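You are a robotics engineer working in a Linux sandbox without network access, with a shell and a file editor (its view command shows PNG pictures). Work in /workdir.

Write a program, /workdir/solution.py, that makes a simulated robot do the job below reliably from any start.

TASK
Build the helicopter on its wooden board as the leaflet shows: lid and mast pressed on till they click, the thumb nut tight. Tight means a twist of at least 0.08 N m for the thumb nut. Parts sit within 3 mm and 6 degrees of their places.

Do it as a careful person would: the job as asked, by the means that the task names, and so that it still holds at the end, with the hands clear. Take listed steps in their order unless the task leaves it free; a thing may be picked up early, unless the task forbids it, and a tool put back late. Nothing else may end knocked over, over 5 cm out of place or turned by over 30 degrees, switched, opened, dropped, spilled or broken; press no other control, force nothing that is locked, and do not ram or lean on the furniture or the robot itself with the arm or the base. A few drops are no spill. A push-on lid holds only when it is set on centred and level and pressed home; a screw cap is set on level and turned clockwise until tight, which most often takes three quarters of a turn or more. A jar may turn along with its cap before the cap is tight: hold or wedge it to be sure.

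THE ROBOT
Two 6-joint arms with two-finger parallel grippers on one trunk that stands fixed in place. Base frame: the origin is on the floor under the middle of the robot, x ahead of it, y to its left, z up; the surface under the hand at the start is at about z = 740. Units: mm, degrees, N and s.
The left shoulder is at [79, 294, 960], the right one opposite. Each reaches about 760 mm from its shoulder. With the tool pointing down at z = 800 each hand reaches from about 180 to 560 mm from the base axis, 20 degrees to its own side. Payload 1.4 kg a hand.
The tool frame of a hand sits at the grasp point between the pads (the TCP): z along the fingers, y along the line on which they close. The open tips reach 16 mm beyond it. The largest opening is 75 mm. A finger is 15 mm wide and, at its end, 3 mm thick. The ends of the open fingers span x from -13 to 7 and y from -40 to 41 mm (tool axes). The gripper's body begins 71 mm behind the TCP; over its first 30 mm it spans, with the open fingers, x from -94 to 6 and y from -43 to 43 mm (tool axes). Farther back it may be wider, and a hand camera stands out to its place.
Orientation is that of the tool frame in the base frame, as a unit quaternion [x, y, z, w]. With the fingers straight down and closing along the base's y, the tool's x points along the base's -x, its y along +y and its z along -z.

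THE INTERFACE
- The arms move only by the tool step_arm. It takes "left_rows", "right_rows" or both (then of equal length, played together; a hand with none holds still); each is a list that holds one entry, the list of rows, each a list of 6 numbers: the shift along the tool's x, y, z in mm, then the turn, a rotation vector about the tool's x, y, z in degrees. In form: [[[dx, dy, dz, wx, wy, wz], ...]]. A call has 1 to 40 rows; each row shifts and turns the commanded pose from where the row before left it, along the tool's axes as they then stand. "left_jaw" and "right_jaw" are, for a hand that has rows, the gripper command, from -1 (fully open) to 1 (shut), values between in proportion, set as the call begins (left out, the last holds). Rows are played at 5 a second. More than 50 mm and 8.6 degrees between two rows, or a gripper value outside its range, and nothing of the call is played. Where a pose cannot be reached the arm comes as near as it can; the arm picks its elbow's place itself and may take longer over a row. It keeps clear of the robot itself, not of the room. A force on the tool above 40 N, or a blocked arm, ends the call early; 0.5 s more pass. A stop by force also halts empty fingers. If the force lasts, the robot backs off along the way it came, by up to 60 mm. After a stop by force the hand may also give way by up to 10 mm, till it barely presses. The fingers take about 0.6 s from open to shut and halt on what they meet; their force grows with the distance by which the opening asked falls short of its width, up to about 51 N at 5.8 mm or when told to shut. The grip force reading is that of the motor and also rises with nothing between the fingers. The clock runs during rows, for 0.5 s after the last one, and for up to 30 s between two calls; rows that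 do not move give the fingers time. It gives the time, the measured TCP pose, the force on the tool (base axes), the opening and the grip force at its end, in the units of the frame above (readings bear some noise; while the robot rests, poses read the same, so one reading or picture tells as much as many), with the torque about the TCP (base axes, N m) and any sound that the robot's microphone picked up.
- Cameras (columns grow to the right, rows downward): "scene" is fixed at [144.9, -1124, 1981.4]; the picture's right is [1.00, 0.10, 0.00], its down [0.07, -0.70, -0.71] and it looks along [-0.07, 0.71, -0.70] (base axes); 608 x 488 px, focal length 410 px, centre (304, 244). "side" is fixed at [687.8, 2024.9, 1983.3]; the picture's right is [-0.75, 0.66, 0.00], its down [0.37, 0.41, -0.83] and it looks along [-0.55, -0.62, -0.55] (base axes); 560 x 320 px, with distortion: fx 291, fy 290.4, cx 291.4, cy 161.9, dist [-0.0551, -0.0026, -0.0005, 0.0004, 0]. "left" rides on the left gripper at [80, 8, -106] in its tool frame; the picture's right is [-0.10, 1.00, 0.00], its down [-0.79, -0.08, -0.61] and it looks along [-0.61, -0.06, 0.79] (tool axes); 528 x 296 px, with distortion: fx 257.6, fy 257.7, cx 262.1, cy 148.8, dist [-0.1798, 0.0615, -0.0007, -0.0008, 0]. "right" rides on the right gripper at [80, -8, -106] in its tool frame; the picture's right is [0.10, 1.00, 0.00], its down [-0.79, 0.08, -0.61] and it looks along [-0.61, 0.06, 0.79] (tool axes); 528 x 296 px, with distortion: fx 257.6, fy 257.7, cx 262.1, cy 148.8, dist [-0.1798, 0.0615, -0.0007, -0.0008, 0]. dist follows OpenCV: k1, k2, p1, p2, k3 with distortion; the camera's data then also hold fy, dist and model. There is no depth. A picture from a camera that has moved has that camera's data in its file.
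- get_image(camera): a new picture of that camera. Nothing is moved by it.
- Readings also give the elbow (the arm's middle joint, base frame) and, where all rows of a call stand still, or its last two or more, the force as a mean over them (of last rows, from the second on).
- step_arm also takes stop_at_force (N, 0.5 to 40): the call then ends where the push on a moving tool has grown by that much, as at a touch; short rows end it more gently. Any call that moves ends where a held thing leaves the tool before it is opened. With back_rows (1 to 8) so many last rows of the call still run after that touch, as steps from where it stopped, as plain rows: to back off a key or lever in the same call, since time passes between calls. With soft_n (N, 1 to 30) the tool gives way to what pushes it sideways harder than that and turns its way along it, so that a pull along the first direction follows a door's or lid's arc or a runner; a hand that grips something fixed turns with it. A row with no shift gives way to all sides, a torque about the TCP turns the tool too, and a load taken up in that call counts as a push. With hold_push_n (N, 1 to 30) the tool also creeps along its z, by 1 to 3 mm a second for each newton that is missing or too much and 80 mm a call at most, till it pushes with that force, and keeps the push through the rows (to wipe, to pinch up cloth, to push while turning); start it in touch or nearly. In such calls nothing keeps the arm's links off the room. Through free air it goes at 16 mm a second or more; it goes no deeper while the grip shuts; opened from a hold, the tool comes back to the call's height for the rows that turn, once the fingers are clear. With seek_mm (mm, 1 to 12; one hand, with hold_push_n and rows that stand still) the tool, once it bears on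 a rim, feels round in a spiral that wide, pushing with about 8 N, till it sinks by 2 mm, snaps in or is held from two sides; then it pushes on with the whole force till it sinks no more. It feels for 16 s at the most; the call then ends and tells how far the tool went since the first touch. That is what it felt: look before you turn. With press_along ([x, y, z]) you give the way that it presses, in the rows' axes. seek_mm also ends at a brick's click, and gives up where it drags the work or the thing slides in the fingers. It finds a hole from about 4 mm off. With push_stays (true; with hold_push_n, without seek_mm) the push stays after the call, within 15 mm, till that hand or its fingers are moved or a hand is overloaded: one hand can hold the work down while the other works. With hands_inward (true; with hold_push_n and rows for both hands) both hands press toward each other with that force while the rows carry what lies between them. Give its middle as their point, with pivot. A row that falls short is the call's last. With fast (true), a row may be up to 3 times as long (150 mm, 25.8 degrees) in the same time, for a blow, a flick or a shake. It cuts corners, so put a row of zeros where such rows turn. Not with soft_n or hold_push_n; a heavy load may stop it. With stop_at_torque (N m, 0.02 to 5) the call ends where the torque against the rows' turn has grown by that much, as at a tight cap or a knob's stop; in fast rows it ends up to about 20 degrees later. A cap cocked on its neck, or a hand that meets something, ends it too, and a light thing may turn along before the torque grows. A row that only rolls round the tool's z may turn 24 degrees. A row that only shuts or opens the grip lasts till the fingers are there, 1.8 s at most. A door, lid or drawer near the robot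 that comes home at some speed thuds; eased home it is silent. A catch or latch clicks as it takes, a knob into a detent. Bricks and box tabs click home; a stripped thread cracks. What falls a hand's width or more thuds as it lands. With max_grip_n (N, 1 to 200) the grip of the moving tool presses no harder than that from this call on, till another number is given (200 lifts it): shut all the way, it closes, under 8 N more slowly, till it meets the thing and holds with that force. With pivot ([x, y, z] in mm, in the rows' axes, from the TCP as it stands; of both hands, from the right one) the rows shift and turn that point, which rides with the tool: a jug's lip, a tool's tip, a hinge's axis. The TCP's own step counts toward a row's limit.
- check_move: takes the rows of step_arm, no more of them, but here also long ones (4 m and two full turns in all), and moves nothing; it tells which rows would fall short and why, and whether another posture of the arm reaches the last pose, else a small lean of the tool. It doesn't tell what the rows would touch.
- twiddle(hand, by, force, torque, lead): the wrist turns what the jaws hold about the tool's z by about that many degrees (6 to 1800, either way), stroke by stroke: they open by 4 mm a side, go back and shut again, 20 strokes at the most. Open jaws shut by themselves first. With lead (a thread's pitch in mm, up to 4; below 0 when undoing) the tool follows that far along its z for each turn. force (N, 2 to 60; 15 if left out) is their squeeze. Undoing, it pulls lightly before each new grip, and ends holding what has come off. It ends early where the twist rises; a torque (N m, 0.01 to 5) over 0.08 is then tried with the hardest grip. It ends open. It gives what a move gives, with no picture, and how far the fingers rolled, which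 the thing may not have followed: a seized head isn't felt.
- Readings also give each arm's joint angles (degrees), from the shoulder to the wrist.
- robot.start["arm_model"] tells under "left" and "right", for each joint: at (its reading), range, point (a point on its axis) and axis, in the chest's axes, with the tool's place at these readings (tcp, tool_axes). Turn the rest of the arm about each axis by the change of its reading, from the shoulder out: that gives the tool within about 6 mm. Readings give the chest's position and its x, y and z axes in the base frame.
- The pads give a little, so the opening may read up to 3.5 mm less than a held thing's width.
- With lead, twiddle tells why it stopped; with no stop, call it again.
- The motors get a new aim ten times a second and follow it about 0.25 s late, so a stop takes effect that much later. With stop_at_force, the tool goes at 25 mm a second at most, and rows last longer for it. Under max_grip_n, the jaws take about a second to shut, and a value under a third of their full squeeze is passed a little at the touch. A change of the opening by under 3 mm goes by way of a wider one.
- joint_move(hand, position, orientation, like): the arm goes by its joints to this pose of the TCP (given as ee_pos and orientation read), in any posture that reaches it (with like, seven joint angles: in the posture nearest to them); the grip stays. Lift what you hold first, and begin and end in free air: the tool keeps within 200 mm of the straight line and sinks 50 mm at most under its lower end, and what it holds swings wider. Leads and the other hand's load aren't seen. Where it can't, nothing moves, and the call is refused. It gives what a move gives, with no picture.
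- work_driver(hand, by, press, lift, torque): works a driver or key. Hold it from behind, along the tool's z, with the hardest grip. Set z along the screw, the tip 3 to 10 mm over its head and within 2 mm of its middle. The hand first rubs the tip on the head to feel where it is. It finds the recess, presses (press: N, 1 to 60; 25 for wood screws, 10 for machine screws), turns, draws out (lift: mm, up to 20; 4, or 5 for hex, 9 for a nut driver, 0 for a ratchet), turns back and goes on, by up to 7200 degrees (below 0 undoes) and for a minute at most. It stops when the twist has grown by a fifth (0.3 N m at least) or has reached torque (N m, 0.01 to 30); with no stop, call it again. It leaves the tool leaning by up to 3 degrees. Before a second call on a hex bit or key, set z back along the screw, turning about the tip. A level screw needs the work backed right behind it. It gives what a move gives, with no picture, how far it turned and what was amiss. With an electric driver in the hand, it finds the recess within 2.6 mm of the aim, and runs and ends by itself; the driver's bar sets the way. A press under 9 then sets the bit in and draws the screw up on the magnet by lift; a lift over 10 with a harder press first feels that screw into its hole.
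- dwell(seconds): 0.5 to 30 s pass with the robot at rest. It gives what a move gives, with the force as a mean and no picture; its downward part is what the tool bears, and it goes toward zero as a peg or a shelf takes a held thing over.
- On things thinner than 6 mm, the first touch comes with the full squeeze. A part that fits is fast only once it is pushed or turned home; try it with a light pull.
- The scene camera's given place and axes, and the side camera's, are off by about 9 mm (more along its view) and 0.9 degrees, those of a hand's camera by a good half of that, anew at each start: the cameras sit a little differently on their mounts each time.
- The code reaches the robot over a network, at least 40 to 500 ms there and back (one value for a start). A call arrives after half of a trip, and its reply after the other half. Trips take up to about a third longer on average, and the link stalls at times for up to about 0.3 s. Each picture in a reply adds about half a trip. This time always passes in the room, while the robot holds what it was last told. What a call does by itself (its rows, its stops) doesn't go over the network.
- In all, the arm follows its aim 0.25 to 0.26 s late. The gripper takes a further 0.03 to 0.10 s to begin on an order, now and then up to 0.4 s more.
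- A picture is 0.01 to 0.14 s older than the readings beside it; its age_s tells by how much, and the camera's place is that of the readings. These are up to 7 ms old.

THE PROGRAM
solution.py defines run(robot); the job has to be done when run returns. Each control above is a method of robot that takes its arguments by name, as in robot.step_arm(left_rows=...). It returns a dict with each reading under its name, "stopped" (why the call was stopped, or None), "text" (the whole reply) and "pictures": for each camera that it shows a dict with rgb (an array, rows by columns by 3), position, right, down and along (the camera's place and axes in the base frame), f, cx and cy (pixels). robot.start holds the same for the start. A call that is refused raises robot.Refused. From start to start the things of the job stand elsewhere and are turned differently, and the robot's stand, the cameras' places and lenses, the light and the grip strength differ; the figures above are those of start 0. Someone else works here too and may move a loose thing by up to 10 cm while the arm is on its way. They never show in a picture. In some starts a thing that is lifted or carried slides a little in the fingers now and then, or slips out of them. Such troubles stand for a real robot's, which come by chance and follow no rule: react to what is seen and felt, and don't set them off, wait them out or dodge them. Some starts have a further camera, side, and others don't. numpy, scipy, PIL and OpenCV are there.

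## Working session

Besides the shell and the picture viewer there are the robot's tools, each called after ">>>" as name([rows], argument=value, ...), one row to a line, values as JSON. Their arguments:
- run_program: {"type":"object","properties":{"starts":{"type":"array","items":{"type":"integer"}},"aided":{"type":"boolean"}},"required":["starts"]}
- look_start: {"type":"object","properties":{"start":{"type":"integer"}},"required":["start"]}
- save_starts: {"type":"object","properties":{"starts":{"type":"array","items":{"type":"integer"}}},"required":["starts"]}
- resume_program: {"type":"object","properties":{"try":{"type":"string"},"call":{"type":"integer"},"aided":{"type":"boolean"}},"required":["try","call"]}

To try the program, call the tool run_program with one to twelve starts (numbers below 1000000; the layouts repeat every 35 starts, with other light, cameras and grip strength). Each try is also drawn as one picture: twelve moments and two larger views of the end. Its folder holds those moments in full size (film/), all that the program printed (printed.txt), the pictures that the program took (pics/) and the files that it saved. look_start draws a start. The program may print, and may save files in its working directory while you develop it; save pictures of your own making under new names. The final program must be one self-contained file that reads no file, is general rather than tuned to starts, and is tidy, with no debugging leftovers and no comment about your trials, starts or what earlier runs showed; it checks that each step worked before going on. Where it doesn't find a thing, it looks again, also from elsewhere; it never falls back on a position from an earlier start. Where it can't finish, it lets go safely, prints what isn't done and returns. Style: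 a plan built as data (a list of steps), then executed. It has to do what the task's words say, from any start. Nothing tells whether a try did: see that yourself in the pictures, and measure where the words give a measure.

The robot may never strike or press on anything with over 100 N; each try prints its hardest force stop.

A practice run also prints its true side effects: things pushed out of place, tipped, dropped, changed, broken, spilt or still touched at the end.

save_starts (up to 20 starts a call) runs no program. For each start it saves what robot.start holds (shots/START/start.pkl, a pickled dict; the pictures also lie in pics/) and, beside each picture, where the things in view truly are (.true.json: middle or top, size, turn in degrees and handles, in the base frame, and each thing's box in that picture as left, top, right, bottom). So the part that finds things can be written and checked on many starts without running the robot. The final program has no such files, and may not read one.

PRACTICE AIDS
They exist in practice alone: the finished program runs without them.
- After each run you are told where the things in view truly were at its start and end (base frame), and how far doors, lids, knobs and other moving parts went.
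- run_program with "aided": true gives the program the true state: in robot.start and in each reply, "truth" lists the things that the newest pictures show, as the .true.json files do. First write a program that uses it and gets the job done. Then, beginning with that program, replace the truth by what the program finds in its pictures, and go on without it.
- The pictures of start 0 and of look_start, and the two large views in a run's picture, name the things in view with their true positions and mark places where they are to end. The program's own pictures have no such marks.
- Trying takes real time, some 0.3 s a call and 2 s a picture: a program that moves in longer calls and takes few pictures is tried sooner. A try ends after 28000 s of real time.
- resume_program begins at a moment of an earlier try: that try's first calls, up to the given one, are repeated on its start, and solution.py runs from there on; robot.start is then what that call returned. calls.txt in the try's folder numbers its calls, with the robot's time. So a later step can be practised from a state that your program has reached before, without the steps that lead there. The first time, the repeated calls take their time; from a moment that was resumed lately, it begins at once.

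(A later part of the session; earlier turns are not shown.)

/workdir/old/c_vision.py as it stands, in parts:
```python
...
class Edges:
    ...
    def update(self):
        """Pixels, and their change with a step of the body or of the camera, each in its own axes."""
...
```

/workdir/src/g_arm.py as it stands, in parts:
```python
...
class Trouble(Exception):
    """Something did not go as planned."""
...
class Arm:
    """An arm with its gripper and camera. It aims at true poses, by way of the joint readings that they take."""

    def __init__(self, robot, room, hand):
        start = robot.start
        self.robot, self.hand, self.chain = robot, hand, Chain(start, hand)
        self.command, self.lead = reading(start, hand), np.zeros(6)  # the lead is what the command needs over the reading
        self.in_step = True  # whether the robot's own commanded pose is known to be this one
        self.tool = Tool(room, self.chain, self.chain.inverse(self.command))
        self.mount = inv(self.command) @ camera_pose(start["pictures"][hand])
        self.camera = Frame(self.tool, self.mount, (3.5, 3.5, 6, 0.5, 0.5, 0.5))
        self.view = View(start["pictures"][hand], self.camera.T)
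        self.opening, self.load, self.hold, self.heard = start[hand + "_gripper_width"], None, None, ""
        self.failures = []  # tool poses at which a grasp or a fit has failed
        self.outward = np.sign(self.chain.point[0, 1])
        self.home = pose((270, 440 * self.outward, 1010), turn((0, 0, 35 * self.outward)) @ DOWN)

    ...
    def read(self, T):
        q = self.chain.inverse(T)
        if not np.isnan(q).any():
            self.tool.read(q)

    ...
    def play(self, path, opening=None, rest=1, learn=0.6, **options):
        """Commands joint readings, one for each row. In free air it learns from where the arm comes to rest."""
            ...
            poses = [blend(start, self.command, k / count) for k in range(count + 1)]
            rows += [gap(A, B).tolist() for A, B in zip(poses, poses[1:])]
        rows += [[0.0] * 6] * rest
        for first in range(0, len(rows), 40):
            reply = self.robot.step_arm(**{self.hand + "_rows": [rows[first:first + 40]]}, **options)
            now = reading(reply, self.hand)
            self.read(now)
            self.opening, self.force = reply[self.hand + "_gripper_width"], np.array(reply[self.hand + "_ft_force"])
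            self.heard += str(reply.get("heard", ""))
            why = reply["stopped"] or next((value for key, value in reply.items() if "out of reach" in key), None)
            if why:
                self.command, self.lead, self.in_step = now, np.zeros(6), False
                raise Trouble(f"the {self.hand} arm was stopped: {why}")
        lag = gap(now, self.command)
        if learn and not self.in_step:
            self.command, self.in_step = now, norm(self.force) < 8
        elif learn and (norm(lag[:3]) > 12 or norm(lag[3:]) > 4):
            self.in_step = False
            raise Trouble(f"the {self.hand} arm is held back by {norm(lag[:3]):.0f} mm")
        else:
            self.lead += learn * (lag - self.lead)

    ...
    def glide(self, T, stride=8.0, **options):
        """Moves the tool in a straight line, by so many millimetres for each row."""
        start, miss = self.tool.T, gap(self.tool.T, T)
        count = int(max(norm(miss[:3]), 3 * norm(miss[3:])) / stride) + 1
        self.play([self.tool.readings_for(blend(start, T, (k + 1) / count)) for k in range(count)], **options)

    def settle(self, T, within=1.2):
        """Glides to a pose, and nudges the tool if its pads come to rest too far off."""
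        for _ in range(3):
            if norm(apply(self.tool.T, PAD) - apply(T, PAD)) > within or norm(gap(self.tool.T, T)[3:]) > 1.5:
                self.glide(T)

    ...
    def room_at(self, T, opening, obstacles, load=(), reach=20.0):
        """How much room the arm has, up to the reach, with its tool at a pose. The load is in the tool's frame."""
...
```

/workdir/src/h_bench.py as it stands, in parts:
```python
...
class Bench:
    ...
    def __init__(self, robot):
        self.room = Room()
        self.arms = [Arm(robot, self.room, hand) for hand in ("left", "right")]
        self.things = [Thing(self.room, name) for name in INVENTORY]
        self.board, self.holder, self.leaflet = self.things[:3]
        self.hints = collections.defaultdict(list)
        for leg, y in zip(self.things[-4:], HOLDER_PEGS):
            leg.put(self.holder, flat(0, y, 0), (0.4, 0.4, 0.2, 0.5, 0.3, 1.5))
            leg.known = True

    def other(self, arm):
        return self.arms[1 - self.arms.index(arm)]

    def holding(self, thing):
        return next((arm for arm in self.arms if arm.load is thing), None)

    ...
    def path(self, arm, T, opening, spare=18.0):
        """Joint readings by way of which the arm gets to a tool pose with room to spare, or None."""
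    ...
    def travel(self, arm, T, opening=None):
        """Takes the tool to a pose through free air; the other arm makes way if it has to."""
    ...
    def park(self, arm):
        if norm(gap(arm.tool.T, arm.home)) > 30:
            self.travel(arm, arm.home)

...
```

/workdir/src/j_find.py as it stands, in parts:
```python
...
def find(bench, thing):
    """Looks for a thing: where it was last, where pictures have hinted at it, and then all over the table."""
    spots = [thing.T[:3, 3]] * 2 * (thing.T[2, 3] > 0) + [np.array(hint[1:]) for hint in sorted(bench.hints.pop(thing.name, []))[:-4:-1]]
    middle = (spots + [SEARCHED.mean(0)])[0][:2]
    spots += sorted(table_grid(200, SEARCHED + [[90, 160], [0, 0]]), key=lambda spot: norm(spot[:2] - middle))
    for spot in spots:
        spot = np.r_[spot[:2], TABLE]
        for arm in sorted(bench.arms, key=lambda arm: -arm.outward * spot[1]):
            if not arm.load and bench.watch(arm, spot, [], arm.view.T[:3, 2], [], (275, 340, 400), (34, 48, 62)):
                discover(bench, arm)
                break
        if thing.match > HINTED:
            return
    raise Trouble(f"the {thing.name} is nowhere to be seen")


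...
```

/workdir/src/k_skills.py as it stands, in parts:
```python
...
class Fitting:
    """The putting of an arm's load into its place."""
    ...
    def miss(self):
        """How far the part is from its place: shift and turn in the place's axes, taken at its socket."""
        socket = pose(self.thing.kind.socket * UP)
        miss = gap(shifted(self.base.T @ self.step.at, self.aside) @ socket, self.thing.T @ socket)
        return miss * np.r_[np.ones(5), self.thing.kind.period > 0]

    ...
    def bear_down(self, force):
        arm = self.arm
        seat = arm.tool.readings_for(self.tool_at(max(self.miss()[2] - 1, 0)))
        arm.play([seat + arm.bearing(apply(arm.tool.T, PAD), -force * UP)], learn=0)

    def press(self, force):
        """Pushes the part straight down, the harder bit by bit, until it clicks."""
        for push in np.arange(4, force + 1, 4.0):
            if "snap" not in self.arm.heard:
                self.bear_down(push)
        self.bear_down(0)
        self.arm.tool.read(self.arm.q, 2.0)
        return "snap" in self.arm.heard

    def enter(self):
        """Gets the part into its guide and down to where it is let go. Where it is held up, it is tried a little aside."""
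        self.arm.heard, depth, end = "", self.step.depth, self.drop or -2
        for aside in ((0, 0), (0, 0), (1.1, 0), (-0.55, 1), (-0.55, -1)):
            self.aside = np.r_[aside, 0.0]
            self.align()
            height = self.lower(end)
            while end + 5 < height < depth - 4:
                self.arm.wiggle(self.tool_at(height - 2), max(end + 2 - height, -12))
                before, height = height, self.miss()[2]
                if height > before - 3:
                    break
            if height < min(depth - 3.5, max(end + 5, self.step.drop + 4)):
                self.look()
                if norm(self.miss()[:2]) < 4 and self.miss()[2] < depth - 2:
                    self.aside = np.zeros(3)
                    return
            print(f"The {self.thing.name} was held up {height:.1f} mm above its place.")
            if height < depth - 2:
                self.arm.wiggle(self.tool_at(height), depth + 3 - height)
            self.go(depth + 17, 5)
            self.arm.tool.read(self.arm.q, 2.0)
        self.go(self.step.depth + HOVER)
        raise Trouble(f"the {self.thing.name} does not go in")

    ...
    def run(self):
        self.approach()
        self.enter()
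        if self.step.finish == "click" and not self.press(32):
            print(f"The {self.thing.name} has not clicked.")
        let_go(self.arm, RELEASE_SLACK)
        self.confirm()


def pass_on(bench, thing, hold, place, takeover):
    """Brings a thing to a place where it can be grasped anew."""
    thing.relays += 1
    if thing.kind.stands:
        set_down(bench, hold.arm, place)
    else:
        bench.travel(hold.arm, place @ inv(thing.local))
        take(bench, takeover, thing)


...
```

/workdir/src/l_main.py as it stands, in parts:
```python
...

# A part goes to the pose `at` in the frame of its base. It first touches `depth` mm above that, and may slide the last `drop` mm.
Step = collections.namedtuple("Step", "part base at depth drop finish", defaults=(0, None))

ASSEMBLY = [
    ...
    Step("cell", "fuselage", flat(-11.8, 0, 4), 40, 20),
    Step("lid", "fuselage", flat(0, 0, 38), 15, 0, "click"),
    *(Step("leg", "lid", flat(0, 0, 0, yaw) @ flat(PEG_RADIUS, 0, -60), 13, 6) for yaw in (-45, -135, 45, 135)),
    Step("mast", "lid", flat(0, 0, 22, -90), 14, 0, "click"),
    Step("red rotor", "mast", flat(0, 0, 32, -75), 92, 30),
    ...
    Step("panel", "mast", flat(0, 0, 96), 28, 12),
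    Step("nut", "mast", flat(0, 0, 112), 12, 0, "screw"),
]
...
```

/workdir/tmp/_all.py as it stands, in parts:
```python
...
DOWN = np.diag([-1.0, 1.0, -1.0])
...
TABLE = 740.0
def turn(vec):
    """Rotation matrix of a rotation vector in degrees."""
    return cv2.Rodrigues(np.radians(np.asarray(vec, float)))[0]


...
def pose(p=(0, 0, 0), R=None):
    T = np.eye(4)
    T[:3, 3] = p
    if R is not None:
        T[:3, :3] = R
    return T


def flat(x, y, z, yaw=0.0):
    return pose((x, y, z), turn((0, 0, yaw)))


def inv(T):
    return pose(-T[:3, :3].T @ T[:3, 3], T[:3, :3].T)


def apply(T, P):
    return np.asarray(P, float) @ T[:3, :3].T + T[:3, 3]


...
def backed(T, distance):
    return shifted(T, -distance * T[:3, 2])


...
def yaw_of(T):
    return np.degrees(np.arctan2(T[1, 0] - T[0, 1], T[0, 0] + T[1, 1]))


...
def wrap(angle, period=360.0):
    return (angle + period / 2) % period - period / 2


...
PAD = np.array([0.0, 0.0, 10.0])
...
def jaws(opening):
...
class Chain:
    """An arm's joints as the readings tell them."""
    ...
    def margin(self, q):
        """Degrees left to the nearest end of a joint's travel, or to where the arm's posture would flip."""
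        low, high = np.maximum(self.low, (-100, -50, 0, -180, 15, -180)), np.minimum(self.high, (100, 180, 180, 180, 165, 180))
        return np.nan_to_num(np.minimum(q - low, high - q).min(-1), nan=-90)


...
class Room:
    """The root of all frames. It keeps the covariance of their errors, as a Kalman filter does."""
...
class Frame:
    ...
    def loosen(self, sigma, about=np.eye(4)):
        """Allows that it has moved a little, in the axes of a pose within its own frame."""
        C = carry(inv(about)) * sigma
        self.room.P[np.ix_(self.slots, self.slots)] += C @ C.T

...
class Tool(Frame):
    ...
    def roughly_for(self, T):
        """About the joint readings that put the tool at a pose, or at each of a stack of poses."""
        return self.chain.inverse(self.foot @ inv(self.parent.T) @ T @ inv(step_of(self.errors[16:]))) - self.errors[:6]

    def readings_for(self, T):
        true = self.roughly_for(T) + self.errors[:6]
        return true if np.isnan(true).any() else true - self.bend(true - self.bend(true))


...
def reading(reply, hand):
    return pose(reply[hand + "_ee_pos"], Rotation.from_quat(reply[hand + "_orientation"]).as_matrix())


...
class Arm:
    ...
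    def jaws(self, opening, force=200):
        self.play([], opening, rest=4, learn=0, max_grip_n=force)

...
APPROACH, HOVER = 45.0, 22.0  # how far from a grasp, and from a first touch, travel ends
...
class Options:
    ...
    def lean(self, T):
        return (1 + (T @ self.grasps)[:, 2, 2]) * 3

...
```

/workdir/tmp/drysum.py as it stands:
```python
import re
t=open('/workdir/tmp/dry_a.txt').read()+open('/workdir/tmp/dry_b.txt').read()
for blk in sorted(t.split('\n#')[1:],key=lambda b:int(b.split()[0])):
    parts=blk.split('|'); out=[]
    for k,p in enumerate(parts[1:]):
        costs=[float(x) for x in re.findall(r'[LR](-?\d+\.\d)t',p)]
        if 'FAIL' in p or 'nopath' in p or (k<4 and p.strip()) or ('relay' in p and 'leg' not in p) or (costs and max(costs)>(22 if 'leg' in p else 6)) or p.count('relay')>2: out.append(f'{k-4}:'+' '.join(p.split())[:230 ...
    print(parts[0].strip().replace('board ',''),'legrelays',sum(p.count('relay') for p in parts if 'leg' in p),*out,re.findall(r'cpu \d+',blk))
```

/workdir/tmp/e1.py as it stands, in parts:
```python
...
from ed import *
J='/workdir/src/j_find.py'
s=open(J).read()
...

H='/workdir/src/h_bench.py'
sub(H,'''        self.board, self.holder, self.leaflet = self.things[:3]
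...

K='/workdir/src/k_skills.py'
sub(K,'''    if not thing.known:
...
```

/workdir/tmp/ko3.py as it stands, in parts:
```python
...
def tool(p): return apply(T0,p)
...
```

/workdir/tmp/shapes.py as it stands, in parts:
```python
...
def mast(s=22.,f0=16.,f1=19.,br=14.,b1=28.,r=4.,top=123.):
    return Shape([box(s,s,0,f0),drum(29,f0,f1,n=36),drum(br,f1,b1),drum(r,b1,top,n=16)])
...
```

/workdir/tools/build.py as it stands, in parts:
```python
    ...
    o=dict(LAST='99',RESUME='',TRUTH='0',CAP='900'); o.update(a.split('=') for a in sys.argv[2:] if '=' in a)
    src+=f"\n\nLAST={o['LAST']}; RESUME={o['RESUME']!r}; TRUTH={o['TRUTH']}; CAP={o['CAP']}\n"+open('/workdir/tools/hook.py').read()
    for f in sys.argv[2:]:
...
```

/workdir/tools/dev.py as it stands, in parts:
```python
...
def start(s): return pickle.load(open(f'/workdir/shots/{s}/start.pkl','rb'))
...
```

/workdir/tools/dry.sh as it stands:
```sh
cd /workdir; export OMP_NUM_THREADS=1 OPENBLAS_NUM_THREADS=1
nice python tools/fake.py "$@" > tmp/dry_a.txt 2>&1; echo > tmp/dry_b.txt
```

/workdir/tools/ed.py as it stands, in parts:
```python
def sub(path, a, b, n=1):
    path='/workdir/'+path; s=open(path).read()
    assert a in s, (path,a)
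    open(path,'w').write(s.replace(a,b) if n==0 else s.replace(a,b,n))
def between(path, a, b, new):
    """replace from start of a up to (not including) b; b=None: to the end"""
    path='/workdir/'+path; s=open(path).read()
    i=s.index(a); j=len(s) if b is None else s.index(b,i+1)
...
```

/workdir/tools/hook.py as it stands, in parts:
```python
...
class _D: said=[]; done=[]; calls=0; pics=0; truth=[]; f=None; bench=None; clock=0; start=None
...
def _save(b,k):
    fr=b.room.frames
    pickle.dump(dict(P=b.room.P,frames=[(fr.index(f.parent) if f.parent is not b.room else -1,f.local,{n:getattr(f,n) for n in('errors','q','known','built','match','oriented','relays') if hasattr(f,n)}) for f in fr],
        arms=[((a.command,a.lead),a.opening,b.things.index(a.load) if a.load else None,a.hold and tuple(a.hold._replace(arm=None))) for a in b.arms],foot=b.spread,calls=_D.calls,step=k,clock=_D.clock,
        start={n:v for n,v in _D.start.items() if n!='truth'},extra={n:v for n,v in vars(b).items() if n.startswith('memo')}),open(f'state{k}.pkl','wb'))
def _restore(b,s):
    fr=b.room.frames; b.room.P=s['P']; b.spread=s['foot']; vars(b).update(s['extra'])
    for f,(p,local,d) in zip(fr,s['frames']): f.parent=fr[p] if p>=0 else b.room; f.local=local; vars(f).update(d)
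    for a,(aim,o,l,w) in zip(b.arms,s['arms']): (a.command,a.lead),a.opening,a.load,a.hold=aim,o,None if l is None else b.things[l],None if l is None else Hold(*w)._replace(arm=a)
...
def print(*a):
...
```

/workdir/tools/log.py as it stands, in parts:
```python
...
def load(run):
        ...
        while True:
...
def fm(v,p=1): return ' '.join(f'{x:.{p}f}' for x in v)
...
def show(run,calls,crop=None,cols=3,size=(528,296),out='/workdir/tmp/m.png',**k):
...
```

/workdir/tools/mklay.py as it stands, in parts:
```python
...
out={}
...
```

```bash
cd /workdir; export OMP_NUM_THREADS=1 OPENBLAS_NUM_THREADS=1; cat > tmp/e2.py <<'E'
import sys; sys.path.insert(0,'/workdir/tools')
from ed import *
sub('src/j_find.py',"[thing.T[:3, 3]] * 2 * (thing.T[2, 3] > 0) +","[thing.T[:3, 3]] * (2 if thing.T[2, 3] else 0) +")
G='src/g_arm.py'
sub(G,"def __init__(self, robot, room, hand):","def __init__(self, robot, room, hand, sounds):")
sub(G,"self.robot, self.hand, self.chain = robot, hand, Chain(start, hand)","self.robot, self.hand, self.chain, self.sounds = robot, hand, Chain(start, hand), sounds")
sub(G,'''self.opening, self.load, self.hold, self.heard = start[hand + "_gripper_width"], None, None, ""''','''self.opening, self.load, self.hold = start[hand + "_gripper_width"], None, None''')
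sub(G,'''            self.heard += str(reply.get("heard", ""))
''','''            self.sounds.update({sound: str(reply.get("heard")).count(sound) for sound in ("snap", "pop")})
''')
sub(G,'''            if why:
                self.command, self.lead, self.in_step = now, np.zeros(6), False
''','''            if why:
                self.command, self.lead, self.in_step = now, np.zeros(6), False
                if "stop_at_torque" in options and reply["stopped"]:
                    return reply["stopped"]
''')
H='src/h_bench.py'
sub(H,'''        self.room = Room()
        self.arms = [Arm(robot, self.room, hand) for''','''        self.room, self.sounds = Room(), collections.Counter()
        self.arms = [Arm(robot, self.room, hand, self.sounds) for''')
sub(H,'''    def holding(self''','''    def latched(self):
        """How many catches have clicked and not popped open again."""
        return self.sounds["snap"] - self.sounds["pop"]

    def holding(self''')
K='src/k_skills.py'
between(K,'    def press(self','    def enter(','''    def press(self, force):
        """Pushes the part straight down, the harder bit by bit, until it clicks."""
        for push in np.arange(4, force + 1, 4.0):
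            if self.bench.latched() < self.step.clicks:
                self.bear_down(push)
        self.bear_down(0)
        self.arm.tool.read(self.arm.q, 2.0)
        return self.bench.latched() >= self.step.clicks

''')
sub(K,'''self.arm.heard, depth, end = "", self.step.depth, self.drop or -2''','''depth, end = self.step.depth, self.drop or -2''')
sub(K,"if height < min(depth - 3.5, max(","if height < min(depth - min(3.5, depth / 2), max(")
sub(K,"self.miss()[2] < depth - 2:","self.miss()[2] < depth - min(2, depth / 3):")
sub(K,'''if self.step.finish == "click" and not''','''if self.step.clicks and not''')
sub(K,'''def pass_on(''','''class Screwing:
    """The turning of the nut on the mast. The hand leans toward its shoulder and swings round the mast, stroke by stroke."""
    OPENING, GRIP = 40.0, 8.0

    def __init__(self, bench, nut):
        self.bench, self.nut = bench, nut
        _, self.arm, self.lean, self.headings = min((self.longest_stroke(arm, lean) for arm in bench.arms for lean in range(0, 55, 9)),
                                                    key=lambda stroke: stroke[0])
        if len(self.headings) < 3:
            raise Trouble("the nut cannot be reached for turning")

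    def tools(self, headings, lean, sink=0.0):
        middle = apply(self.nut.T, (0, 0, 9 - sink))
        return np.array([flat(*middle, heading) @ pose(R=turn((0, -lean, 0)) @ DOWN) @ pose(-PAD) for heading in headings])

    def longest_stroke(self, arm, lean):
        """A cost, and the headings in clockwise order, of an arm's best stroke at a lean."""
        headings, fixtures = np.arange(180, -180, -6), self.bench.fixtures(self.nut)
        tools = self.tools(headings, lean)
        margins = arm.chain.margin(arm.tool.roughly_for(tools))
        free = [margin > 9 and arm.room_at(T, self.OPENING, fixtures, reach=3) > 1.5 for margin, T in zip(margins, tools)]
        stroke = max((list(run) for good, run in itertools.groupby(range(len(free)), free.__getitem__) if good), key=len, default=[])
        while len(stroke) > 19:
            stroke.pop(0 if margins[stroke[0]] < margins[stroke[-1]] else -1)
        return lean / 9 - len(stroke), arm, lean, headings[stroke]

    def swing(self, headings, sink=0.0, **options):
        return self.arm.play([self.arm.tool.readings_for(T) for T in self.tools(headings, self.lean, sink)], **options)

    def look(self):
        self.nut.loosen((0.15, 0.15, 0.6, 0.1, 0.1, 0))
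        if not self.bench.look(self.arm, self.nut)[0]:
            raise Trouble("the nut is not on the mast")

    def stroke(self, headings, grip, twist):
        """Grips the nut, turns it, lets go and swings back. Tells whether that twist was reached."""
        arm = self.arm
        self.look()
        arm.settle(self.tools(headings[:1], self.lean)[0], 0.8)
        arm.play([], 0, rest=7, learn=0, max_grip_n=grip)
        if not -4.5 < arm.opening - 28 < 2.5:
            raise Trouble(f"the jaws missed the nut and stood at {arm.opening:.1f} mm")
        stopped = self.swing(headings[1:], 0.5, learn=0, stop_at_torque=twist)
        arm.play([], self.OPENING, rest=3, learn=0)
        heading = wrap(yaw_of(arm.tool.T @ pose(R=(turn((0, -self.lean, 0)) @ DOWN).T)))
        self.swing([h for h in self.headings[::-1] if h > heading] or self.headings[:1])
        return bool(stopped)


def pass_on(''')
M='src/l_main.py'
sub(M,'''and may slide the last `drop` mm.
Step = collections.namedtuple("Step", "part base at depth drop finish", defaults=(0, None))''','''and may slide the last `drop` mm.
# It is pressed on till `clicks` catches hold in all.
Step = collections.namedtuple("Step", "part base at depth drop clicks", defaults=(0, 0))''')
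sub(M,'15, 0, "click")','15, 0, 1)')
sub(M,'14, 0, "click")','14, 0, 2)')
sub(M,'''flat(0, 0, 112), 12, 0, "screw")''','''flat(0, 0, 120), 4)''')
sub('tools/hook.py',"foot=b.spread,","foot=b.spread,sounds=dict(b.sounds),")
sub('tools/hook.py',"b.spread=s['foot'];","b.spread=s['foot']; b.sounds.update(s.get('sounds',{'snap':2}));")
E
python tmp/e2.py
cat > tmp/nutexp.py <<'E'
def _tr():
    return ' '.join(f"{t['name'].split()[-1][:4]}:{t['yaw']:.0f}"+(f"@{t['centre']}" if 'nut' in t['name'] else '') for t in _D.truth if t['name'] in('thumb nut','solar panel','blue rotor','red rotor','rotor mast','build board'))
_frun=Fitting.run
def _frun2(f):
    _frun(f)
    if f.step.part!='nut': return
    b=f.bench; nut=f.thing; s=Screwing(b,nut); arm=s.arm
    print('stroke plan',arm.hand,s.lean,s.headings[0],s.headings[-1])
    b.park(b.other(arm))
    T=s.tools(s.headings[:1],s.lean)[0]
    b.travel(arm,backed(T,APPROACH),s.OPENING); s.look(); arm.glide(backed(s.tools(s.headings[:1],s.lean)[0],8))
    low=0
    for k in range(34):
        st=s.stroke(s.headings,8,0.1); h=(inv(f.base.T)@nut.T)[2,3]
        print('stroke',k,st,f'h {h:.2f}',_tr(),dict(b.sounds))
        low+=h<112.8
        if low>3 or (st and h<113.5): break
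    _save(b,15)
    for grip in (8,8,12,16,24):
        s.look(); print('before grip',grip,_tr()); arm.settle(s.tools(s.headings[:1],s.lean)[0],0.8); arm.play([],0,rest=7,learn=0,max_grip_n=grip)
        for a in (4,8,12,18,24): s.swing([s.headings[0]-a],0.5,learn=0,rest=3)
        arm.play([],s.OPENING,rest=3,learn=0); s.swing(s.headings[3::-1])
    s.look(); print('end',_tr()); arm.glide(backed(arm.tool.T,45))
Fitting.run=_frun2
E
python -c "
import pickle; print(pickle.load(open('runs/016_start16/state14.pkl','rb'))['calls'])"; python tools/build.py dev tmp/nutexp.py RESUME=/workdir/runs/016_start16/state14.pkl
sed -i 's/^nice python/exec nice python/' tools/dry.sh; nohup bash tools/dry.sh 3 5 29 4 20 21 24 12 18 0 1 2 6 7 8 9 10 11 13 14 15 16 17 19 22 23 25 26 27 28 30 31 32 33 34 >/dev/null 2>&1 &
sleep 15; cat /workdir/tmp/dry_a.txt
```

```text
610
2149 lines
```

>>> resume_program(try="016_start16", call=610, aided=true)

```text
start 16: the program ran to its end; ended at 1480 s after 252 calls; force stops 1, the hardest at 40 N; side effects: none; picture: runs/017_start16/film.png
truly, at the start (base frame, mm): fuselage middle [329.0, 202.0, 762.0], turned 129.0 degrees; flight cell middle [251.0, 250.0, 765.0], turned 27.0 degrees; flight cell middle [309.0, 105.0, 765.0], turned 71.0 degrees; landing leg middle [476.0, 247.0, 789.0], turned -173.0 degrees; landing leg middle [480.0, 210.0, 789.0], turned -173.0 degrees; landing leg middle [485.0, 172.0, 789.0], turned -173.0 degrees; landing leg middle [489.0, 134.0, 789.0], turned -173.0 degrees; red rotor middle [592.0, -367.0, 748.0], turned -71.0 degrees; mast spacer middle [255.0, -31.0, 748.0], turned -166.0 degrees; blue rotor middle [451.0, -408.0, 748.0], turned -103.0 degrees; mast spacer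 middle [230.0, -106.0, 748.0], turned -178.0 degrees; solar panel middle [276.0, -335.0, 748.0], turned 80.0 degrees; fuselage lid middle [350.0, 428.0, 757.0], turned -30.0 degrees; rotor mast middle [230.0, -220.0, 802.0], turned 93.0 degrees; thumb nut middle [300.0, -218.0, 747.0], turned -153.0 degrees; build board middle [415.0, -70.0, 765.0], turned -90.0 degrees
truly, at the end (base frame, mm): fuselage middle [415.0, -70.0, 804.0], turned 89.0 degrees; flight cell middle [414.0, -82.0, 811.0], turned 89.0 degrees; landing leg middle [463.0, -23.0, 809.0], turned 45.0 degrees; landing leg middle [461.0, -118.0, 809.0], turned -46.0 degrees; landing leg middle [369.0, -22.0, 809.0], turned 134.0 degrees; landing leg middle [367.0, -116.0, 809.0], turned -135.0 degrees; red rotor middle [415.0, -70.0, 882.0], turned -78.0 degrees; mast spacer middle [415.0, -70.0, 898.0], turned 126.0 degrees; blue rotor middle [416.0, -70.0, 914.0], turned -146.0 degrees; solar panel middle [415.0, -70.0, 946.0], turned 180.0 degrees; fuselage lid middle [415.0, -70.0, 837.0], turned -92.0 degrees; rotor mast middle [415.0, -70.0, 904.0], turned -1.0 degrees; thumb nut middle [415.0, -70.0, 962.0], turned 175.0 degrees; leg holder middle [534.0, 198.0, 787.0], turned -85.0 degrees
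last step [14] calls 862 pics 43 t 1480 cpu 27 troubles 1 held 0 | The helicopter is built.
```

```bash
cd /workdir; export OMP_NUM_THREADS=1 OPENBLAS_NUM_THREADS=1; python tools/log.py 017_start16 0 2000 n | cut -c1-200 | sed "s/.snap.: //; s/.pop.: //"; python - <<'E'
import sys; sys.path.insert(0,'/workdir/tools')
from log import *
d,L=load('017_start16')
for e in L:
    if e['t']=='call' and (e['r']['stopped'] or e['r'].get('heard') or e['call']>790): r=e['r']; print(e['call'],len(e['k'].get('right_rows',[[]])[0]),fm(r['right_ft_force']),'M',fm(r['right_moment'],2),r['right_gripper_width'],r['right_grasp_force'],r['stopped'] or '',r.get('heard',''))
E
python tmp/drysum.py
```

```text
610 ## plan nut right cost 2.4 drop 0 tilt 40 pad [ 0.  0. 10.] relay None cpu 3
619 ## Trouble: the right arm was stopped: stopped in row 1 (right hand): the force on the tool passed its limit at 40 N (the readings are from after the stop); the commanded pose is now the measured 
619 ## plan nut right cost 2.4 drop 0 tilt 40 pad [ 0.  0. 11.] relay None cpu 2
630 ## plan nut right cost -3.0 drop 0 tilt 40 pad [ 1. -1. 13.] relay None cpu 0
652 ## stroke plan right 18 84 -24
664 ## stroke 0 False h 119.95 roto:-78 roto:-146 pane:-180 mast:0 nut:70@[415.0, -70.0, 969.0] boar:-90 {2, 0}
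670 ## stroke 1 False h 119.79 roto:-78 roto:-146 pane:-180 mast:0 nut:-38@[415.0, -70.0, 969.0] boar:-90 {2, 0}
677 ## stroke 2 False h 119.46 roto:-78 roto:-146 pane:-180 mast:0 nut:-146@[415.0, -70.0, 968.0] boar:-90 {2, 0}
685 ## stroke 3 False h 119.12 roto:-78 roto:-146 pane:-180 mast:0 nut:109@[415.0, -70.0, 968.0] boar:-90 {2, 0}
692 ## stroke 4 False h 118.98 roto:-78 roto:-146 pane:-180 mast:0 nut:0@[415.0, -70.0, 967.0] boar:-90 {2, 0}
700 ## stroke 5 False h 118.53 roto:-78 roto:-146 pane:-180 mast:0 nut:-106@[415.0, -70.0, 967.0] boar:-90 {2, 0}
708 ## stroke 6 False h 118.40 roto:-78 roto:-146 pane:-180 mast:0 nut:145@[415.0, -70.0, 967.0] boar:-90 {2, 0}
715 ## stroke 7 False h 117.87 roto:-78 roto:-146 pane:-180 mast:0 nut:38@[415.0, -70.0, 966.0] boar:-90 {2, 0}
722 ## stroke 8 False h 117.40 roto:-78 roto:-146 pane:-180 mast:0 nut:-69@[415.0, -70.0, 966.0] boar:-90 {2, 0}
728 ## stroke 9 False h 117.08 roto:-78 roto:-146 pane:-180 mast:0 nut:-177@[415.0, -70.0, 966.0] boar:-90 {2, 0}
734 ## stroke 10 False h 116.74 roto:-78 roto:-146 pane:-180 mast:0 nut:77@[415.0, -70.0, 965.0] boar:-90 {2, 0}
740 ## stroke 11 False h 116.23 roto:-78 roto:-146 pane:-180 mast:0 nut:-30@[415.0, -70.0, 965.0] boar:-90 {2, 0}
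748 ## stroke 12 False h 115.91 roto:-78 roto:-146 pane:-180 mast:0 nut:-137@[415.0, -70.0, 964.0] boar:-90 {2, 0}
754 ## stroke 13 False h 115.51 roto:-78 roto:-146 pane:-180 mast:0 nut:115@[415.0, -70.0, 964.0] boar:-90 {2, 0}
761 ## stroke 14 False h 115.20 roto:-78 roto:-146 pane:-180 mast:0 nut:7@[415.0, -70.0, 964.0] boar:-90 {2, 0}
769 ## stroke 15 False h 114.94 roto:-78 roto:-146 pane:-180 mast:0 nut:-101@[415.0, -70.0, 963.0] boar:-90 {2, 0}
776 ## stroke 16 False h 114.52 roto:-78 roto:-146 pane:-180 mast:0 nut:152@[415.0, -70.0, 963.0] boar:-90 {2, 0}
784 ## stroke 17 False h 113.87 roto:-78 roto:-146 pane:-180 mast:0 nut:46@[415.0, -70.0, 963.0] boar:-90 {2, 0}
792 ## stroke 18 False h 113.66 roto:-78 roto:-146 pane:-180 mast:0 nut:-61@[415.0, -70.0, 962.0] boar:-90 {2, 0}
799 ## stroke 19 False h 113.46 roto:-78 roto:-146 pane:-180 mast:0 nut:-164@[415.0, -70.0, 962.0] boar:-90 {2, 0}
805 ## stroke 20 True h 112.94 roto:-76 roto:-145 pane:-179 mast:1 nut:-176@[415.0, -70.0, 962.0] boar:-90 {2, 0}
806 ## before grip 8 roto:-76 roto:-145 pane:-179 mast:1 nut:-176@[415.0, -70.0, 962.0] boar:-90
816 ## before grip 8 roto:-78 roto:-146 pane:-180 mast:0 nut:179@[415.0, -70.0, 962.0] boar:-90
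827 ## before grip 12 roto:-78 roto:-146 pane:-180 mast:0 nut:179@[415.0, -70.0, 962.0] boar:-90
838 ## before grip 16 roto:-78 roto:-146 pane:180 mast:-1 nut:175@[415.0, -70.0, 962.0] boar:-90
850 ## before grip 24 roto:-78 roto:-146 pane:180 mast:-1 nut:175@[415.0, -70.0, 962.0] boar:-90
860 ## end roto:-78 roto:-146 pane:180 mast:-1 nut:175@[415.0, -70.0, 962.0] boar:-90
861 ## 14 nut ok t=1475 pics=43 cpu=27
861 ## The helicopter is built.
619 4 -1.1 -2.1 4.5 M -0.45 -0.12 -0.14 35.8 0.1 stopped in row 1 (right hand): the force on the tool passed its limit at 40 N (the readings are from after the stop); the commanded pose is now the measured one 
791 3 0.1 -0.4 0.3 M -0.02 0.02 0.01 40.3 0.0  
792 19 1.4 1.6 1.1 M 0.00 -0.01 -0.03 40.3 0.0  
794 2 -1.2 -0.5 -0.2 M -0.02 -0.04 -0.01 40.3 0.0  
795 2 0.2 1.0 0.9 M 0.01 0.02 -0.03 40.3 0.0  
796 7 0.9 1.1 0.1 M -0.02 0.06 -0.01 27.5 6.8  
797 19 -3.7 -1.2 0.3 M 0.04 -0.01 0.04 27.2 6.2  
798 3 -0.1 0.4 -0.2 M -0.01 -0.02 0.01 40.3 0.0  
799 19 -4.2 -2.4 -1.3 M 0.00 -0.03 -0.03 40.3 0.0  
801 2 1.2 0.9 1.4 M -0.01 -0.03 -0.04 40.3 0.1  
802 7 -0.5 -1.6 0.3 M 0.02 -0.02 0.01 27.2 12.3  
803 19 -2.9 -0.8 0.4 M 0.04 -0.04 -0.06 27.2 12.0 stopped in row 3 (right hand): the torque grew by the amount asked; the commanded pose is now the measured one 
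804 3 -0.3 -0.1 -0.8 M 0.03 -0.04 0.02 40.3 0.1  
805 4 -3.8 -1.4 -1.6 M 0.00 0.01 -0.02 40.3 0.0  
807 2 1.2 0.2 1.6 M -0.03 -0.03 -0.03 40.3 0.0  
808 7 -0.3 -0.4 -0.4 M -0.01 0.02 -0.04 27.2 7.4  
809 4 3.5 1.9 2.1 M 0.02 0.03 0.04 26.9 5.8  
810 4 2.9 1.5 1.4 M -0.01 0.00 0.09 26.9 5.6  
811 4 1.6 0.6 0.5 M 0.01 -0.03 0.12 27.2 6.5  
812 4 2.9 1.4 1.9 M 0.00 -0.03 0.14 27.5 7.4  
813 4 3.5 0.9 3.3 M 0.02 0.01 0.13 27.5 9.2  
814 3 1.0 0.1 -0.3 M 0.01 0.01 -0.02 39.4 0.0  
815 5 -0.1 -0.4 -1.1 M -0.02 -0.05 0.00 39.4 0.0  
817 2 0.3 0.9 -0.1 M 0.01 0.04 0.02 39.4 0.1  
818 2 -1.2 0.4 -1.8 M 0.01 -0.03 0.00 39.4 0.1  
819 7 3.2 1.9 3.2 M -0.02 0.08 0.01 27.5 7.7  
820 4 2.8 1.3 2.9 M -0.01 0.05 0.08 27.2 6.0  
821 4 4.6 0.9 2.6 M 0.04 0.07 0.05 26.9 4.5  
822 4 1.6 -0.7 0.1 M 0.00 -0.01 0.09 26.9 4.1  
823 4 2.9 0.8 3.0 M 0.00 0.03 0.15 27.5 6.8  
824 4 3.0 1.6 2.2 M -0.01 0.01 0.11 27.5 7.4  
825 3 0.0 -1.1 0.0 M 0.03 -0.01 0.00 39.4 0.0  
826 5 -4.5 -1.9 -2.4 M -0.01 -0.05 -0.07 39.4 0.0  
828 2 -3.6 -1.8 -0.8 M -0.01 -0.05 -0.02 39.4 0.0  
829 2 -2.6 -1.7 -1.7 M 0.00 0.00 0.03 39.4 0.1  
830 7 -4.1 -2.0 0.3 M 0.01 -0.06 0.00 27.2 15.0  
831 4 3.2 0.4 3.2 M 0.03 0.00 0.08 27.2 14.8  
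832 4 0.6 -1.2 3.0 M -0.04 0.07 0.07 26.9 13.7  
833 4 3.2 1.3 4.5 M 0.03 0.01 0.17 26.9 12.8  
834 4 3.5 1.0 4.2 M -0.01 0.00 0.21 26.9 12.7  pop
835 4 3.3 1.2 3.7 M -0.04 -0.02 0.14 27.2 14.4  
836 3 0.3 0.7 -1.0 M -0.01 0.02 0.04 40.0 0.0  snap
837 5 -3.1 -1.4 -1.7 M 0.01 -0.02 -0.04 40.0 0.0  
839 2 -3.5 -1.8 -3.1 M -0.04 -0.02 -0.01 40.0 0.0  
840 2 1.1 1.0 1.4 M -0.01 -0.01 0.02 40.0 0.1  
841 2 -0.5 0.5 -0.7 M -0.03 -0.01 0.00 40.0 0.1  
842 7 0.6 -0.1 0.2 M 0.01 0.04 -0.01 27.2 13.0  
843 4 3.2 1.7 2.6 M 0.01 0.01 0.11 27.2 12.0  
844 4 0.8 1.6 1.7 M 0.00 0.04 0.09 26.9 11.4  
845 4 1.9 -0.1 1.9 M -0.01 0.02 0.08 26.9 10.3  
846 4 0.3 -0.6 -0.3 M 0.02 -0.06 0.18 26.9 11.0  
847 4 0.5 0.3 1.1 M -0.01 -0.02 0.18 27.2 12.2  
848 3 -1.0 -0.5 -1.0 M 0.04 0.01 0.05 40.0 0.2  
849 5 -3.7 -1.2 -2.1 M 0.02 -0.01 -0.02 40.0 0.0  
851 2 0.0 -0.8 -1.1 M 0.06 0.00 0.03 40.0 0.2  
852 7 1.7 0.6 1.2 M 0.01 0.01 0.03 27.2 21.0  
853 4 3.0 1.7 3.4 M -0.06 0.00 0.16 26.9 20.6  
854 4 2.7 0.9 2.7 M -0.04 0.05 0.10 26.6 22.1  
855 4 2.7 1.8 3.7 M 0.02 0.05 0.16 26.6 21.4  
856 4 2.8 0.6 3.6 M 0.02 0.01 0.32 26.6 22.4  
857 4 3.3 0.9 2.8 M 0.00 -0.07 0.27 26.9 23.1  
858 3 1.0 0.4 1.4 M 0.03 -0.01 0.04 39.7 0.0  
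859 5 -4.7 -2.4 -2.7 M 0.00 0.02 -0.01 39.7 0.1  
861 7 -4.0 -0.4 -1.5 M 0.03 -0.03 -0.06 39.7 0.0  
862 21 2.9 -0.4 1.7 M 0.05 -0.03 0.01 39.7 0.1  
0 [465. -20.] legrelays 3 ['cpu 49']
0 [465. -20.] legrelays 3 ['cpu 37']
1 [415. -70.] legrelays 2 ['cpu 54']
2 [ 365. -120.] legrelays 2 ['cpu 110']
2 [ 365. -120.] legrelays 2 ['cpu 90']
3 [465. -20.] legrelays 5 -1:R6.8t0>relay[6s] 7:leg L19.2t60@47>relay R12.1t28@93>relay L6.9t78@47>relay ['cpu 54']
4 [515. -20.] legrelays 5 -3:L7.5t0>relay[8s] -1:FAIL no grasp of the nut is within reach 7:leg L19.4t54@47>relay R12.4t28@93>relay L7.2t78@47>relay 14:nut FAIL no grasp of the nut is within reach calls 368 rows 2368 pics 216 cpu 54 ['cpu 54']
4 [515. -20.] legrelays 2 -3:L7.5t0>relay[8s] -1:FAIL no grasp of the nut is within reach 1:cell FAIL no grasp of the cell is within reach 2:cell FAIL no grasp of the cell is within reach []
5 [465. -70.] legrelays 3 ['cpu 59']
6 [465. -70.] legrelays 3 10:spac R6.4t48d6 ['cpu 54']
7 [415. -70.] legrelays 2 ['cpu 49']
8 [415. -20.] legrelays 2 ['cpu 67']
9 [ 365. -170.] legrelays 2 -3:R7.3t8>relay[6s] ['cpu 82']
10 [ 365. -170.] legrelays 2 ['cpu 103']
11 [415. -20.] legrelays 1 ['cpu 59']
12 [ 515. -170.] legrelays 2 1:cell FAIL no grasp of the cell is within reach 2:cell FAIL no grasp of the cell is within reach 3:lid L5.3t12>relay R0.6t0 ['cpu 59']
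13 [465. -70.] legrelays 3 -3:R7.1t0>relay[9s] ['cpu 77']
14 [365. -70.] legrelays 1 ['cpu 74']
15 [ 465. -120.] legrelays 3 ['cpu 49']
16 [415. -70.] legrelays 3 ['cpu 47']
17 [ 465. -120.] legrelays 2 -3:R7.4t4>relay ['cpu 77']
18 [ 465. -120.] legrelays 3 ['cpu 58']
19 [365. -70.] legrelays 1 -3:R7.6t4>relay ['cpu 67']
20 [ 515. -170.] legrelays 2 -1:FAIL no grasp of the nut is within reach 14:nut FAIL no grasp of the nut is within reach calls 336 rows 2248 pics 196 cpu 59 ['cpu 59']
21 [415. -20.] legrelays 1 ['cpu 69']
22 [ 465. -120.] legrelays 3 ['cpu 64']
23 [415. -70.] legrelays 2 ['cpu 85']
24 [ 465. -120.] legrelays 2 -3:FAIL no grasp of the spacer is within reach -1:FAIL no grasp of the nut is within reach 12:spac FAIL no grasp of the spacer is within reach 14:nut FAIL no grasp of the nut is within reach calls 311 rows 2084 pics 183 cpu 38 ['cpu 38']
25 [415. -20.] legrelays 1 -1:R6.6t0>relay[8s] ['cpu 64']
26 [465.  30.] legrelays 3 ['cpu 78']
27 [415. -20.] legrelays 1 ['cpu 81']
28 [ 415. -170.] legrelays 2 ['cpu 73']
29 [515.  30.] legrelays 6 7:leg L18.9t63@47>relay R12.0t168@93>relay L7.1t92@47>relay ['cpu 44']
30 [465. -20.] legrelays 5 7:leg L18.9t63@47>relay R12.0t168@93>relay L7.1t92@47>relay ['cpu 66']
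31 [415. -20.] legrelays 1 ['cpu 61']
32 [515. -20.] legrelays 3 ['cpu 41']
33 [ 465. -170.] legrelays 2 3:lid L4.9t4>relay R0.3t0 ['cpu 62']
34 [415. -20.] legrelays 2 ['cpu 84']
```

```bash
cd /workdir; export OMP_NUM_THREADS=1 OPENBLAS_NUM_THREADS=1; python tools/log.py 017_start16 610 630 cfn | cut -c1-170; python - <<'E'
import sys; sys.path.insert(0,'/workdir/tools')
from log import *
show('017_start16',range(610,630),size=(528,296))
d,L=load('017_start16')
for e in L:
    if e['t']=='image' and e['call']<630: print(e['call'],[(t['centre'],t['tilt']) for t in e['truth'] if 'nut' in t['name']])
    if e['t']=='look' and e['call']<630: print('   est',e['things'][9][1][:3,3],'tool',e['arms'][1][0][:3,3])
E
```

```text
610 ## plan nut right cost 2.4 drop 0 tilt 40 pad [ 0.  0. 10.] relay None cpu 3
611 r 30 p 299.6 -252.7 793.3 lag -1.3 1.2 -0.6 0.7d F 1 1 0 w 41.6  
612   r nut9 True m0.80 n98 s0 step -0.2 -0.4 0.0 0.0 0.0 0.0 sig 0.8 0.8 0.9 0.3 0.3 0.7
613 r 5 p 300.2 -237.2 773.0 lag -1.2 1.1 -0.9 0.6d F -0 -1 1 w 41.6  
614   r nut9 True m0.83 n92 s0 step 0.1 -0.0 -0.2 0.0 -0.0 -0.0 sig 0.8 0.8 0.9 0.4 0.3 0.7
615 r 3 p 299.4 -227.5 765.3 lag -1.7 1.9 -0.0 0.5d F -2 -1 2 w 41.6  
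616 r 2 p 299.8 -226.0 761.9 lag -1.9 0.7 1.7 0.3d F -5 -5 16 w 41.3  
617 r 2 p 300.0 -225.8 761.7 lag -2.0 0.4 2.8 0.4d F -6 -5 22 w 41.3  
618 r 2 p 300.2 -225.7 761.4 lag -2.0 0.2 3.6 0.6d F -7 -8 25 w 41.3  
619 r 4 p 300.7 -225.1 763.1 lag -1.5 0.8 5.3 0.7d F -1 -2 4 w 35.8 stopped in row 1 (right hand): the force on the tool passed its limit at 40 N (the readings are from a
619 ## Trouble: the right arm was stopped: stopped in row 1 (right hand): the force on the tool passed its limit at 40 N (the readings are from after the stop); the comma
619 ## plan nut right cost 2.4 drop 0 tilt 40 pad [ 0.  0. 11.] relay None cpu 2
620 r 10 p 322.7 -246.7 793.0 lag 1.5 -0.4 -2.1 0.7d F -3 0 1 w 41.9  
621   r nut9 True m0.77 n96 s7 step 2.1 0.1 -0.3 -0.0 0.0 0.0 sig 0.8 0.9 0.9 0.3 0.3 0.7
622 r 5 p 309.2 -232.0 773.5 lag -2.2 -1.3 0.8 0.8d F -0 -0 1 w 41.9  
623   r nut9 True m0.82 n89 s5 step 1.9 0.0 0.1 0.0 -0.0 0.0 sig 0.8 0.9 0.9 0.3 0.3 0.7
624 r 3 p 306.8 -225.2 764.4 lag -2.0 -1.3 1.2 0.9d F 0 -0 1 w 41.9  
625 r 2 p 305.5 -222.9 761.6 lag -1.5 -1.4 3.3 0.9d F 4 -2 6 w 41.6  
626 r 2 p 305.4 -222.9 761.3 lag -1.4 -1.5 4.4 1.0d F 2 -1 9 w 41.6  
627 r 2 p 305.3 -222.6 761.1 lag -1.3 -1.3 5.5 1.3d F 1 -4 12 w 41.6  
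628 r 4 p 305.1 -221.7 761.9 lag -1.5 -0.4 6.3 1.1d F 2 -4 12 w 26.2  
629 r 7 p 305.6 -221.3 780.0 lag -1.0 -1.1 -2.2 1.0d F 2 -0 -2 w 26.2  
630   r nut9 True m0.88 n64 s1 step -0.7 1.0 0.4 -0.0 -0.0 -0.0 sig 1.0 1.1 1.2 1.3 1.2 1.0
630 ## plan nut right cost -3.0 drop 0 tilt 40 pad [ 1. -1. 13.] relay None cpu 0
612 [([300.0, -218.0, 747.0], 0)]
   est [ 292.55 -220.71  739.95] tool [ 291.54 -254.83  791.76]
614 [([300.0, -218.0, 747.0], 0)]
   est [ 292.56 -220.75  739.96] tool [ 293.14 -240.48  771.2 ]
621 [([302.0, -218.0, 747.0], 0)]
   est [ 292.79 -220.46  739.94] tool [ 314.86 -251.26  792.58]
623 [([302.0, -218.0, 747.0], 0)]
   est [ 293.02 -220.11  739.94] tool [ 301.63 -236.22  772.87]
```

View /workdir/tmp/m.png

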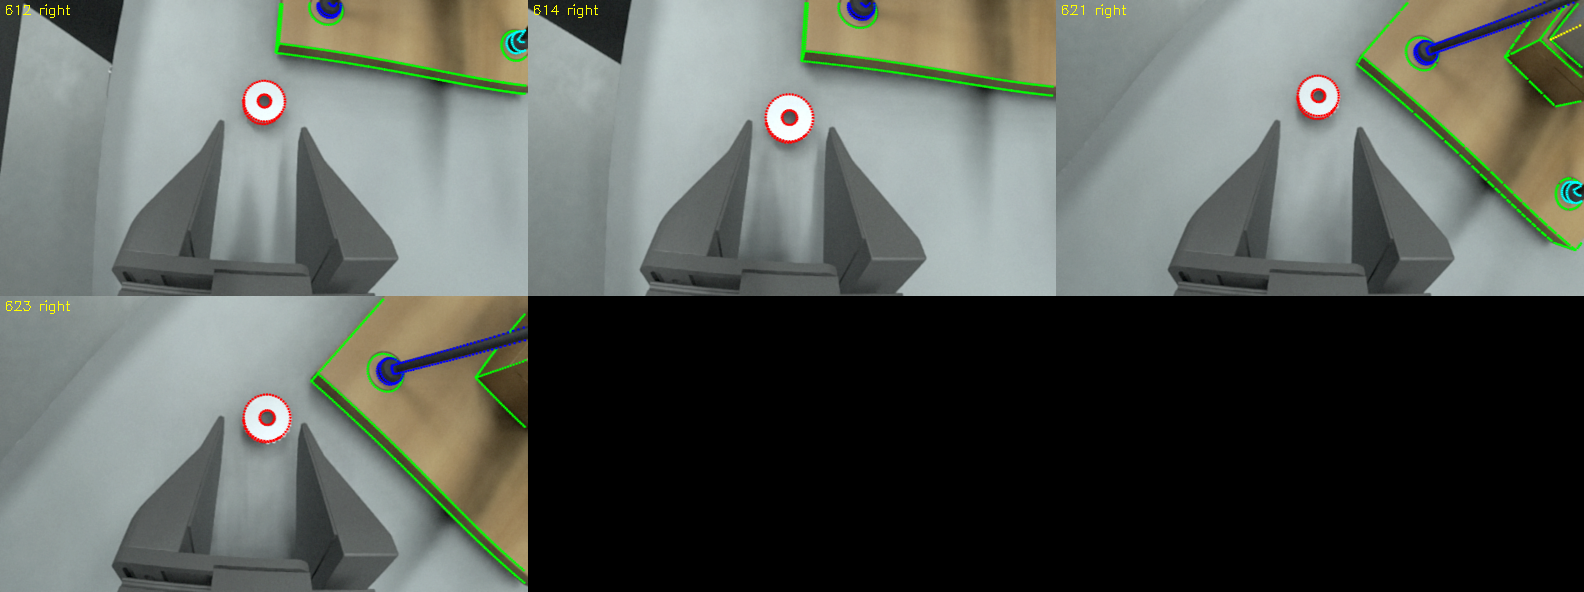

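```bash
cd /workdir; export OMP_NUM_THREADS=1 OPENBLAS_NUM_THREADS=1; cat > tools/picks.py <<'E'
import sys; sys.path.insert(0,'/workdir/tools')
from log import *
for d in sum((sorted(glob.glob(f'/workdir/runs/{a}_*')) for a in sys.argv[1:]),[]):
    r=os.path.basename(d); d,L=load(r); out=[]
    for i,e in enumerate(L):
        if e['t']=='call' and e['name']=='step_arm' and e['k'].get('max_grip_n')==200:
            h='left' if 'left_rows' in e['k'] else 'right'
            if e['k'][h+'_jaw']<.99: continue
            j=max(j for j in range(i) if L[j]['t']=='look' and L[j]['hand']==h); lk=L[j]
            cs=[x for x in L[j:i+1] if x['t']=='call']; prev=[x for x in L[:j] if x['t']=='call' and h+'_rows' in x['k']][-1]
            T=lk['arms'][h=='right'][0]@inv(reading(prev['r'],h))@reading(cs[-2]['r'],h)
            low=apply(T,jaws(30).corners)[:,2].min()-TABLE
            if low<9 and lk['wanted']: out.append(f"{lk['things'][lk['wanted'][0]][0][:4]} t{np.degrees(np.arcsin(T[2,0])):.0f} low{low:.1f} F{max(x['r'][h+'_ft_force'][2] for x in cs):.0f}")
    print(r,' | '.join(out))
E
python tools/picks.py 013 016 017
```

```text
013_start13 lid t-30 low5.0 F2
013_start16 lid t-18 low3.9 F3
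013_start2 
013_start29 lid t-24 low4.8 F2
013_start3 lid t-18 low4.7 F2
013_start8 lid t-12 low4.9 F1 | red  t30 low3.1 F2 | spac t-24 low3.8 F3 | blue t-24 low2.4 F7 | spac t-24 low2.6 F2
016_start13 lid t-28 low4.4 F3 | spac t-24 low2.2 F2 | blue t-24 low2.6 F3 | spac t-24 low2.9 F1 | pane t-24 low6.7 F2
016_start16 lid t-20 low3.6 F2 | spac t-20 low3.0 F1 | blue t-20 low3.4 F3 | spac t32 low1.5 F3 | pane t-20 low6.5 F1 | nut t40 low3.5 F9
017_start16 nut t40 low3.4 F25 | nut t40 low4.3 F12
```

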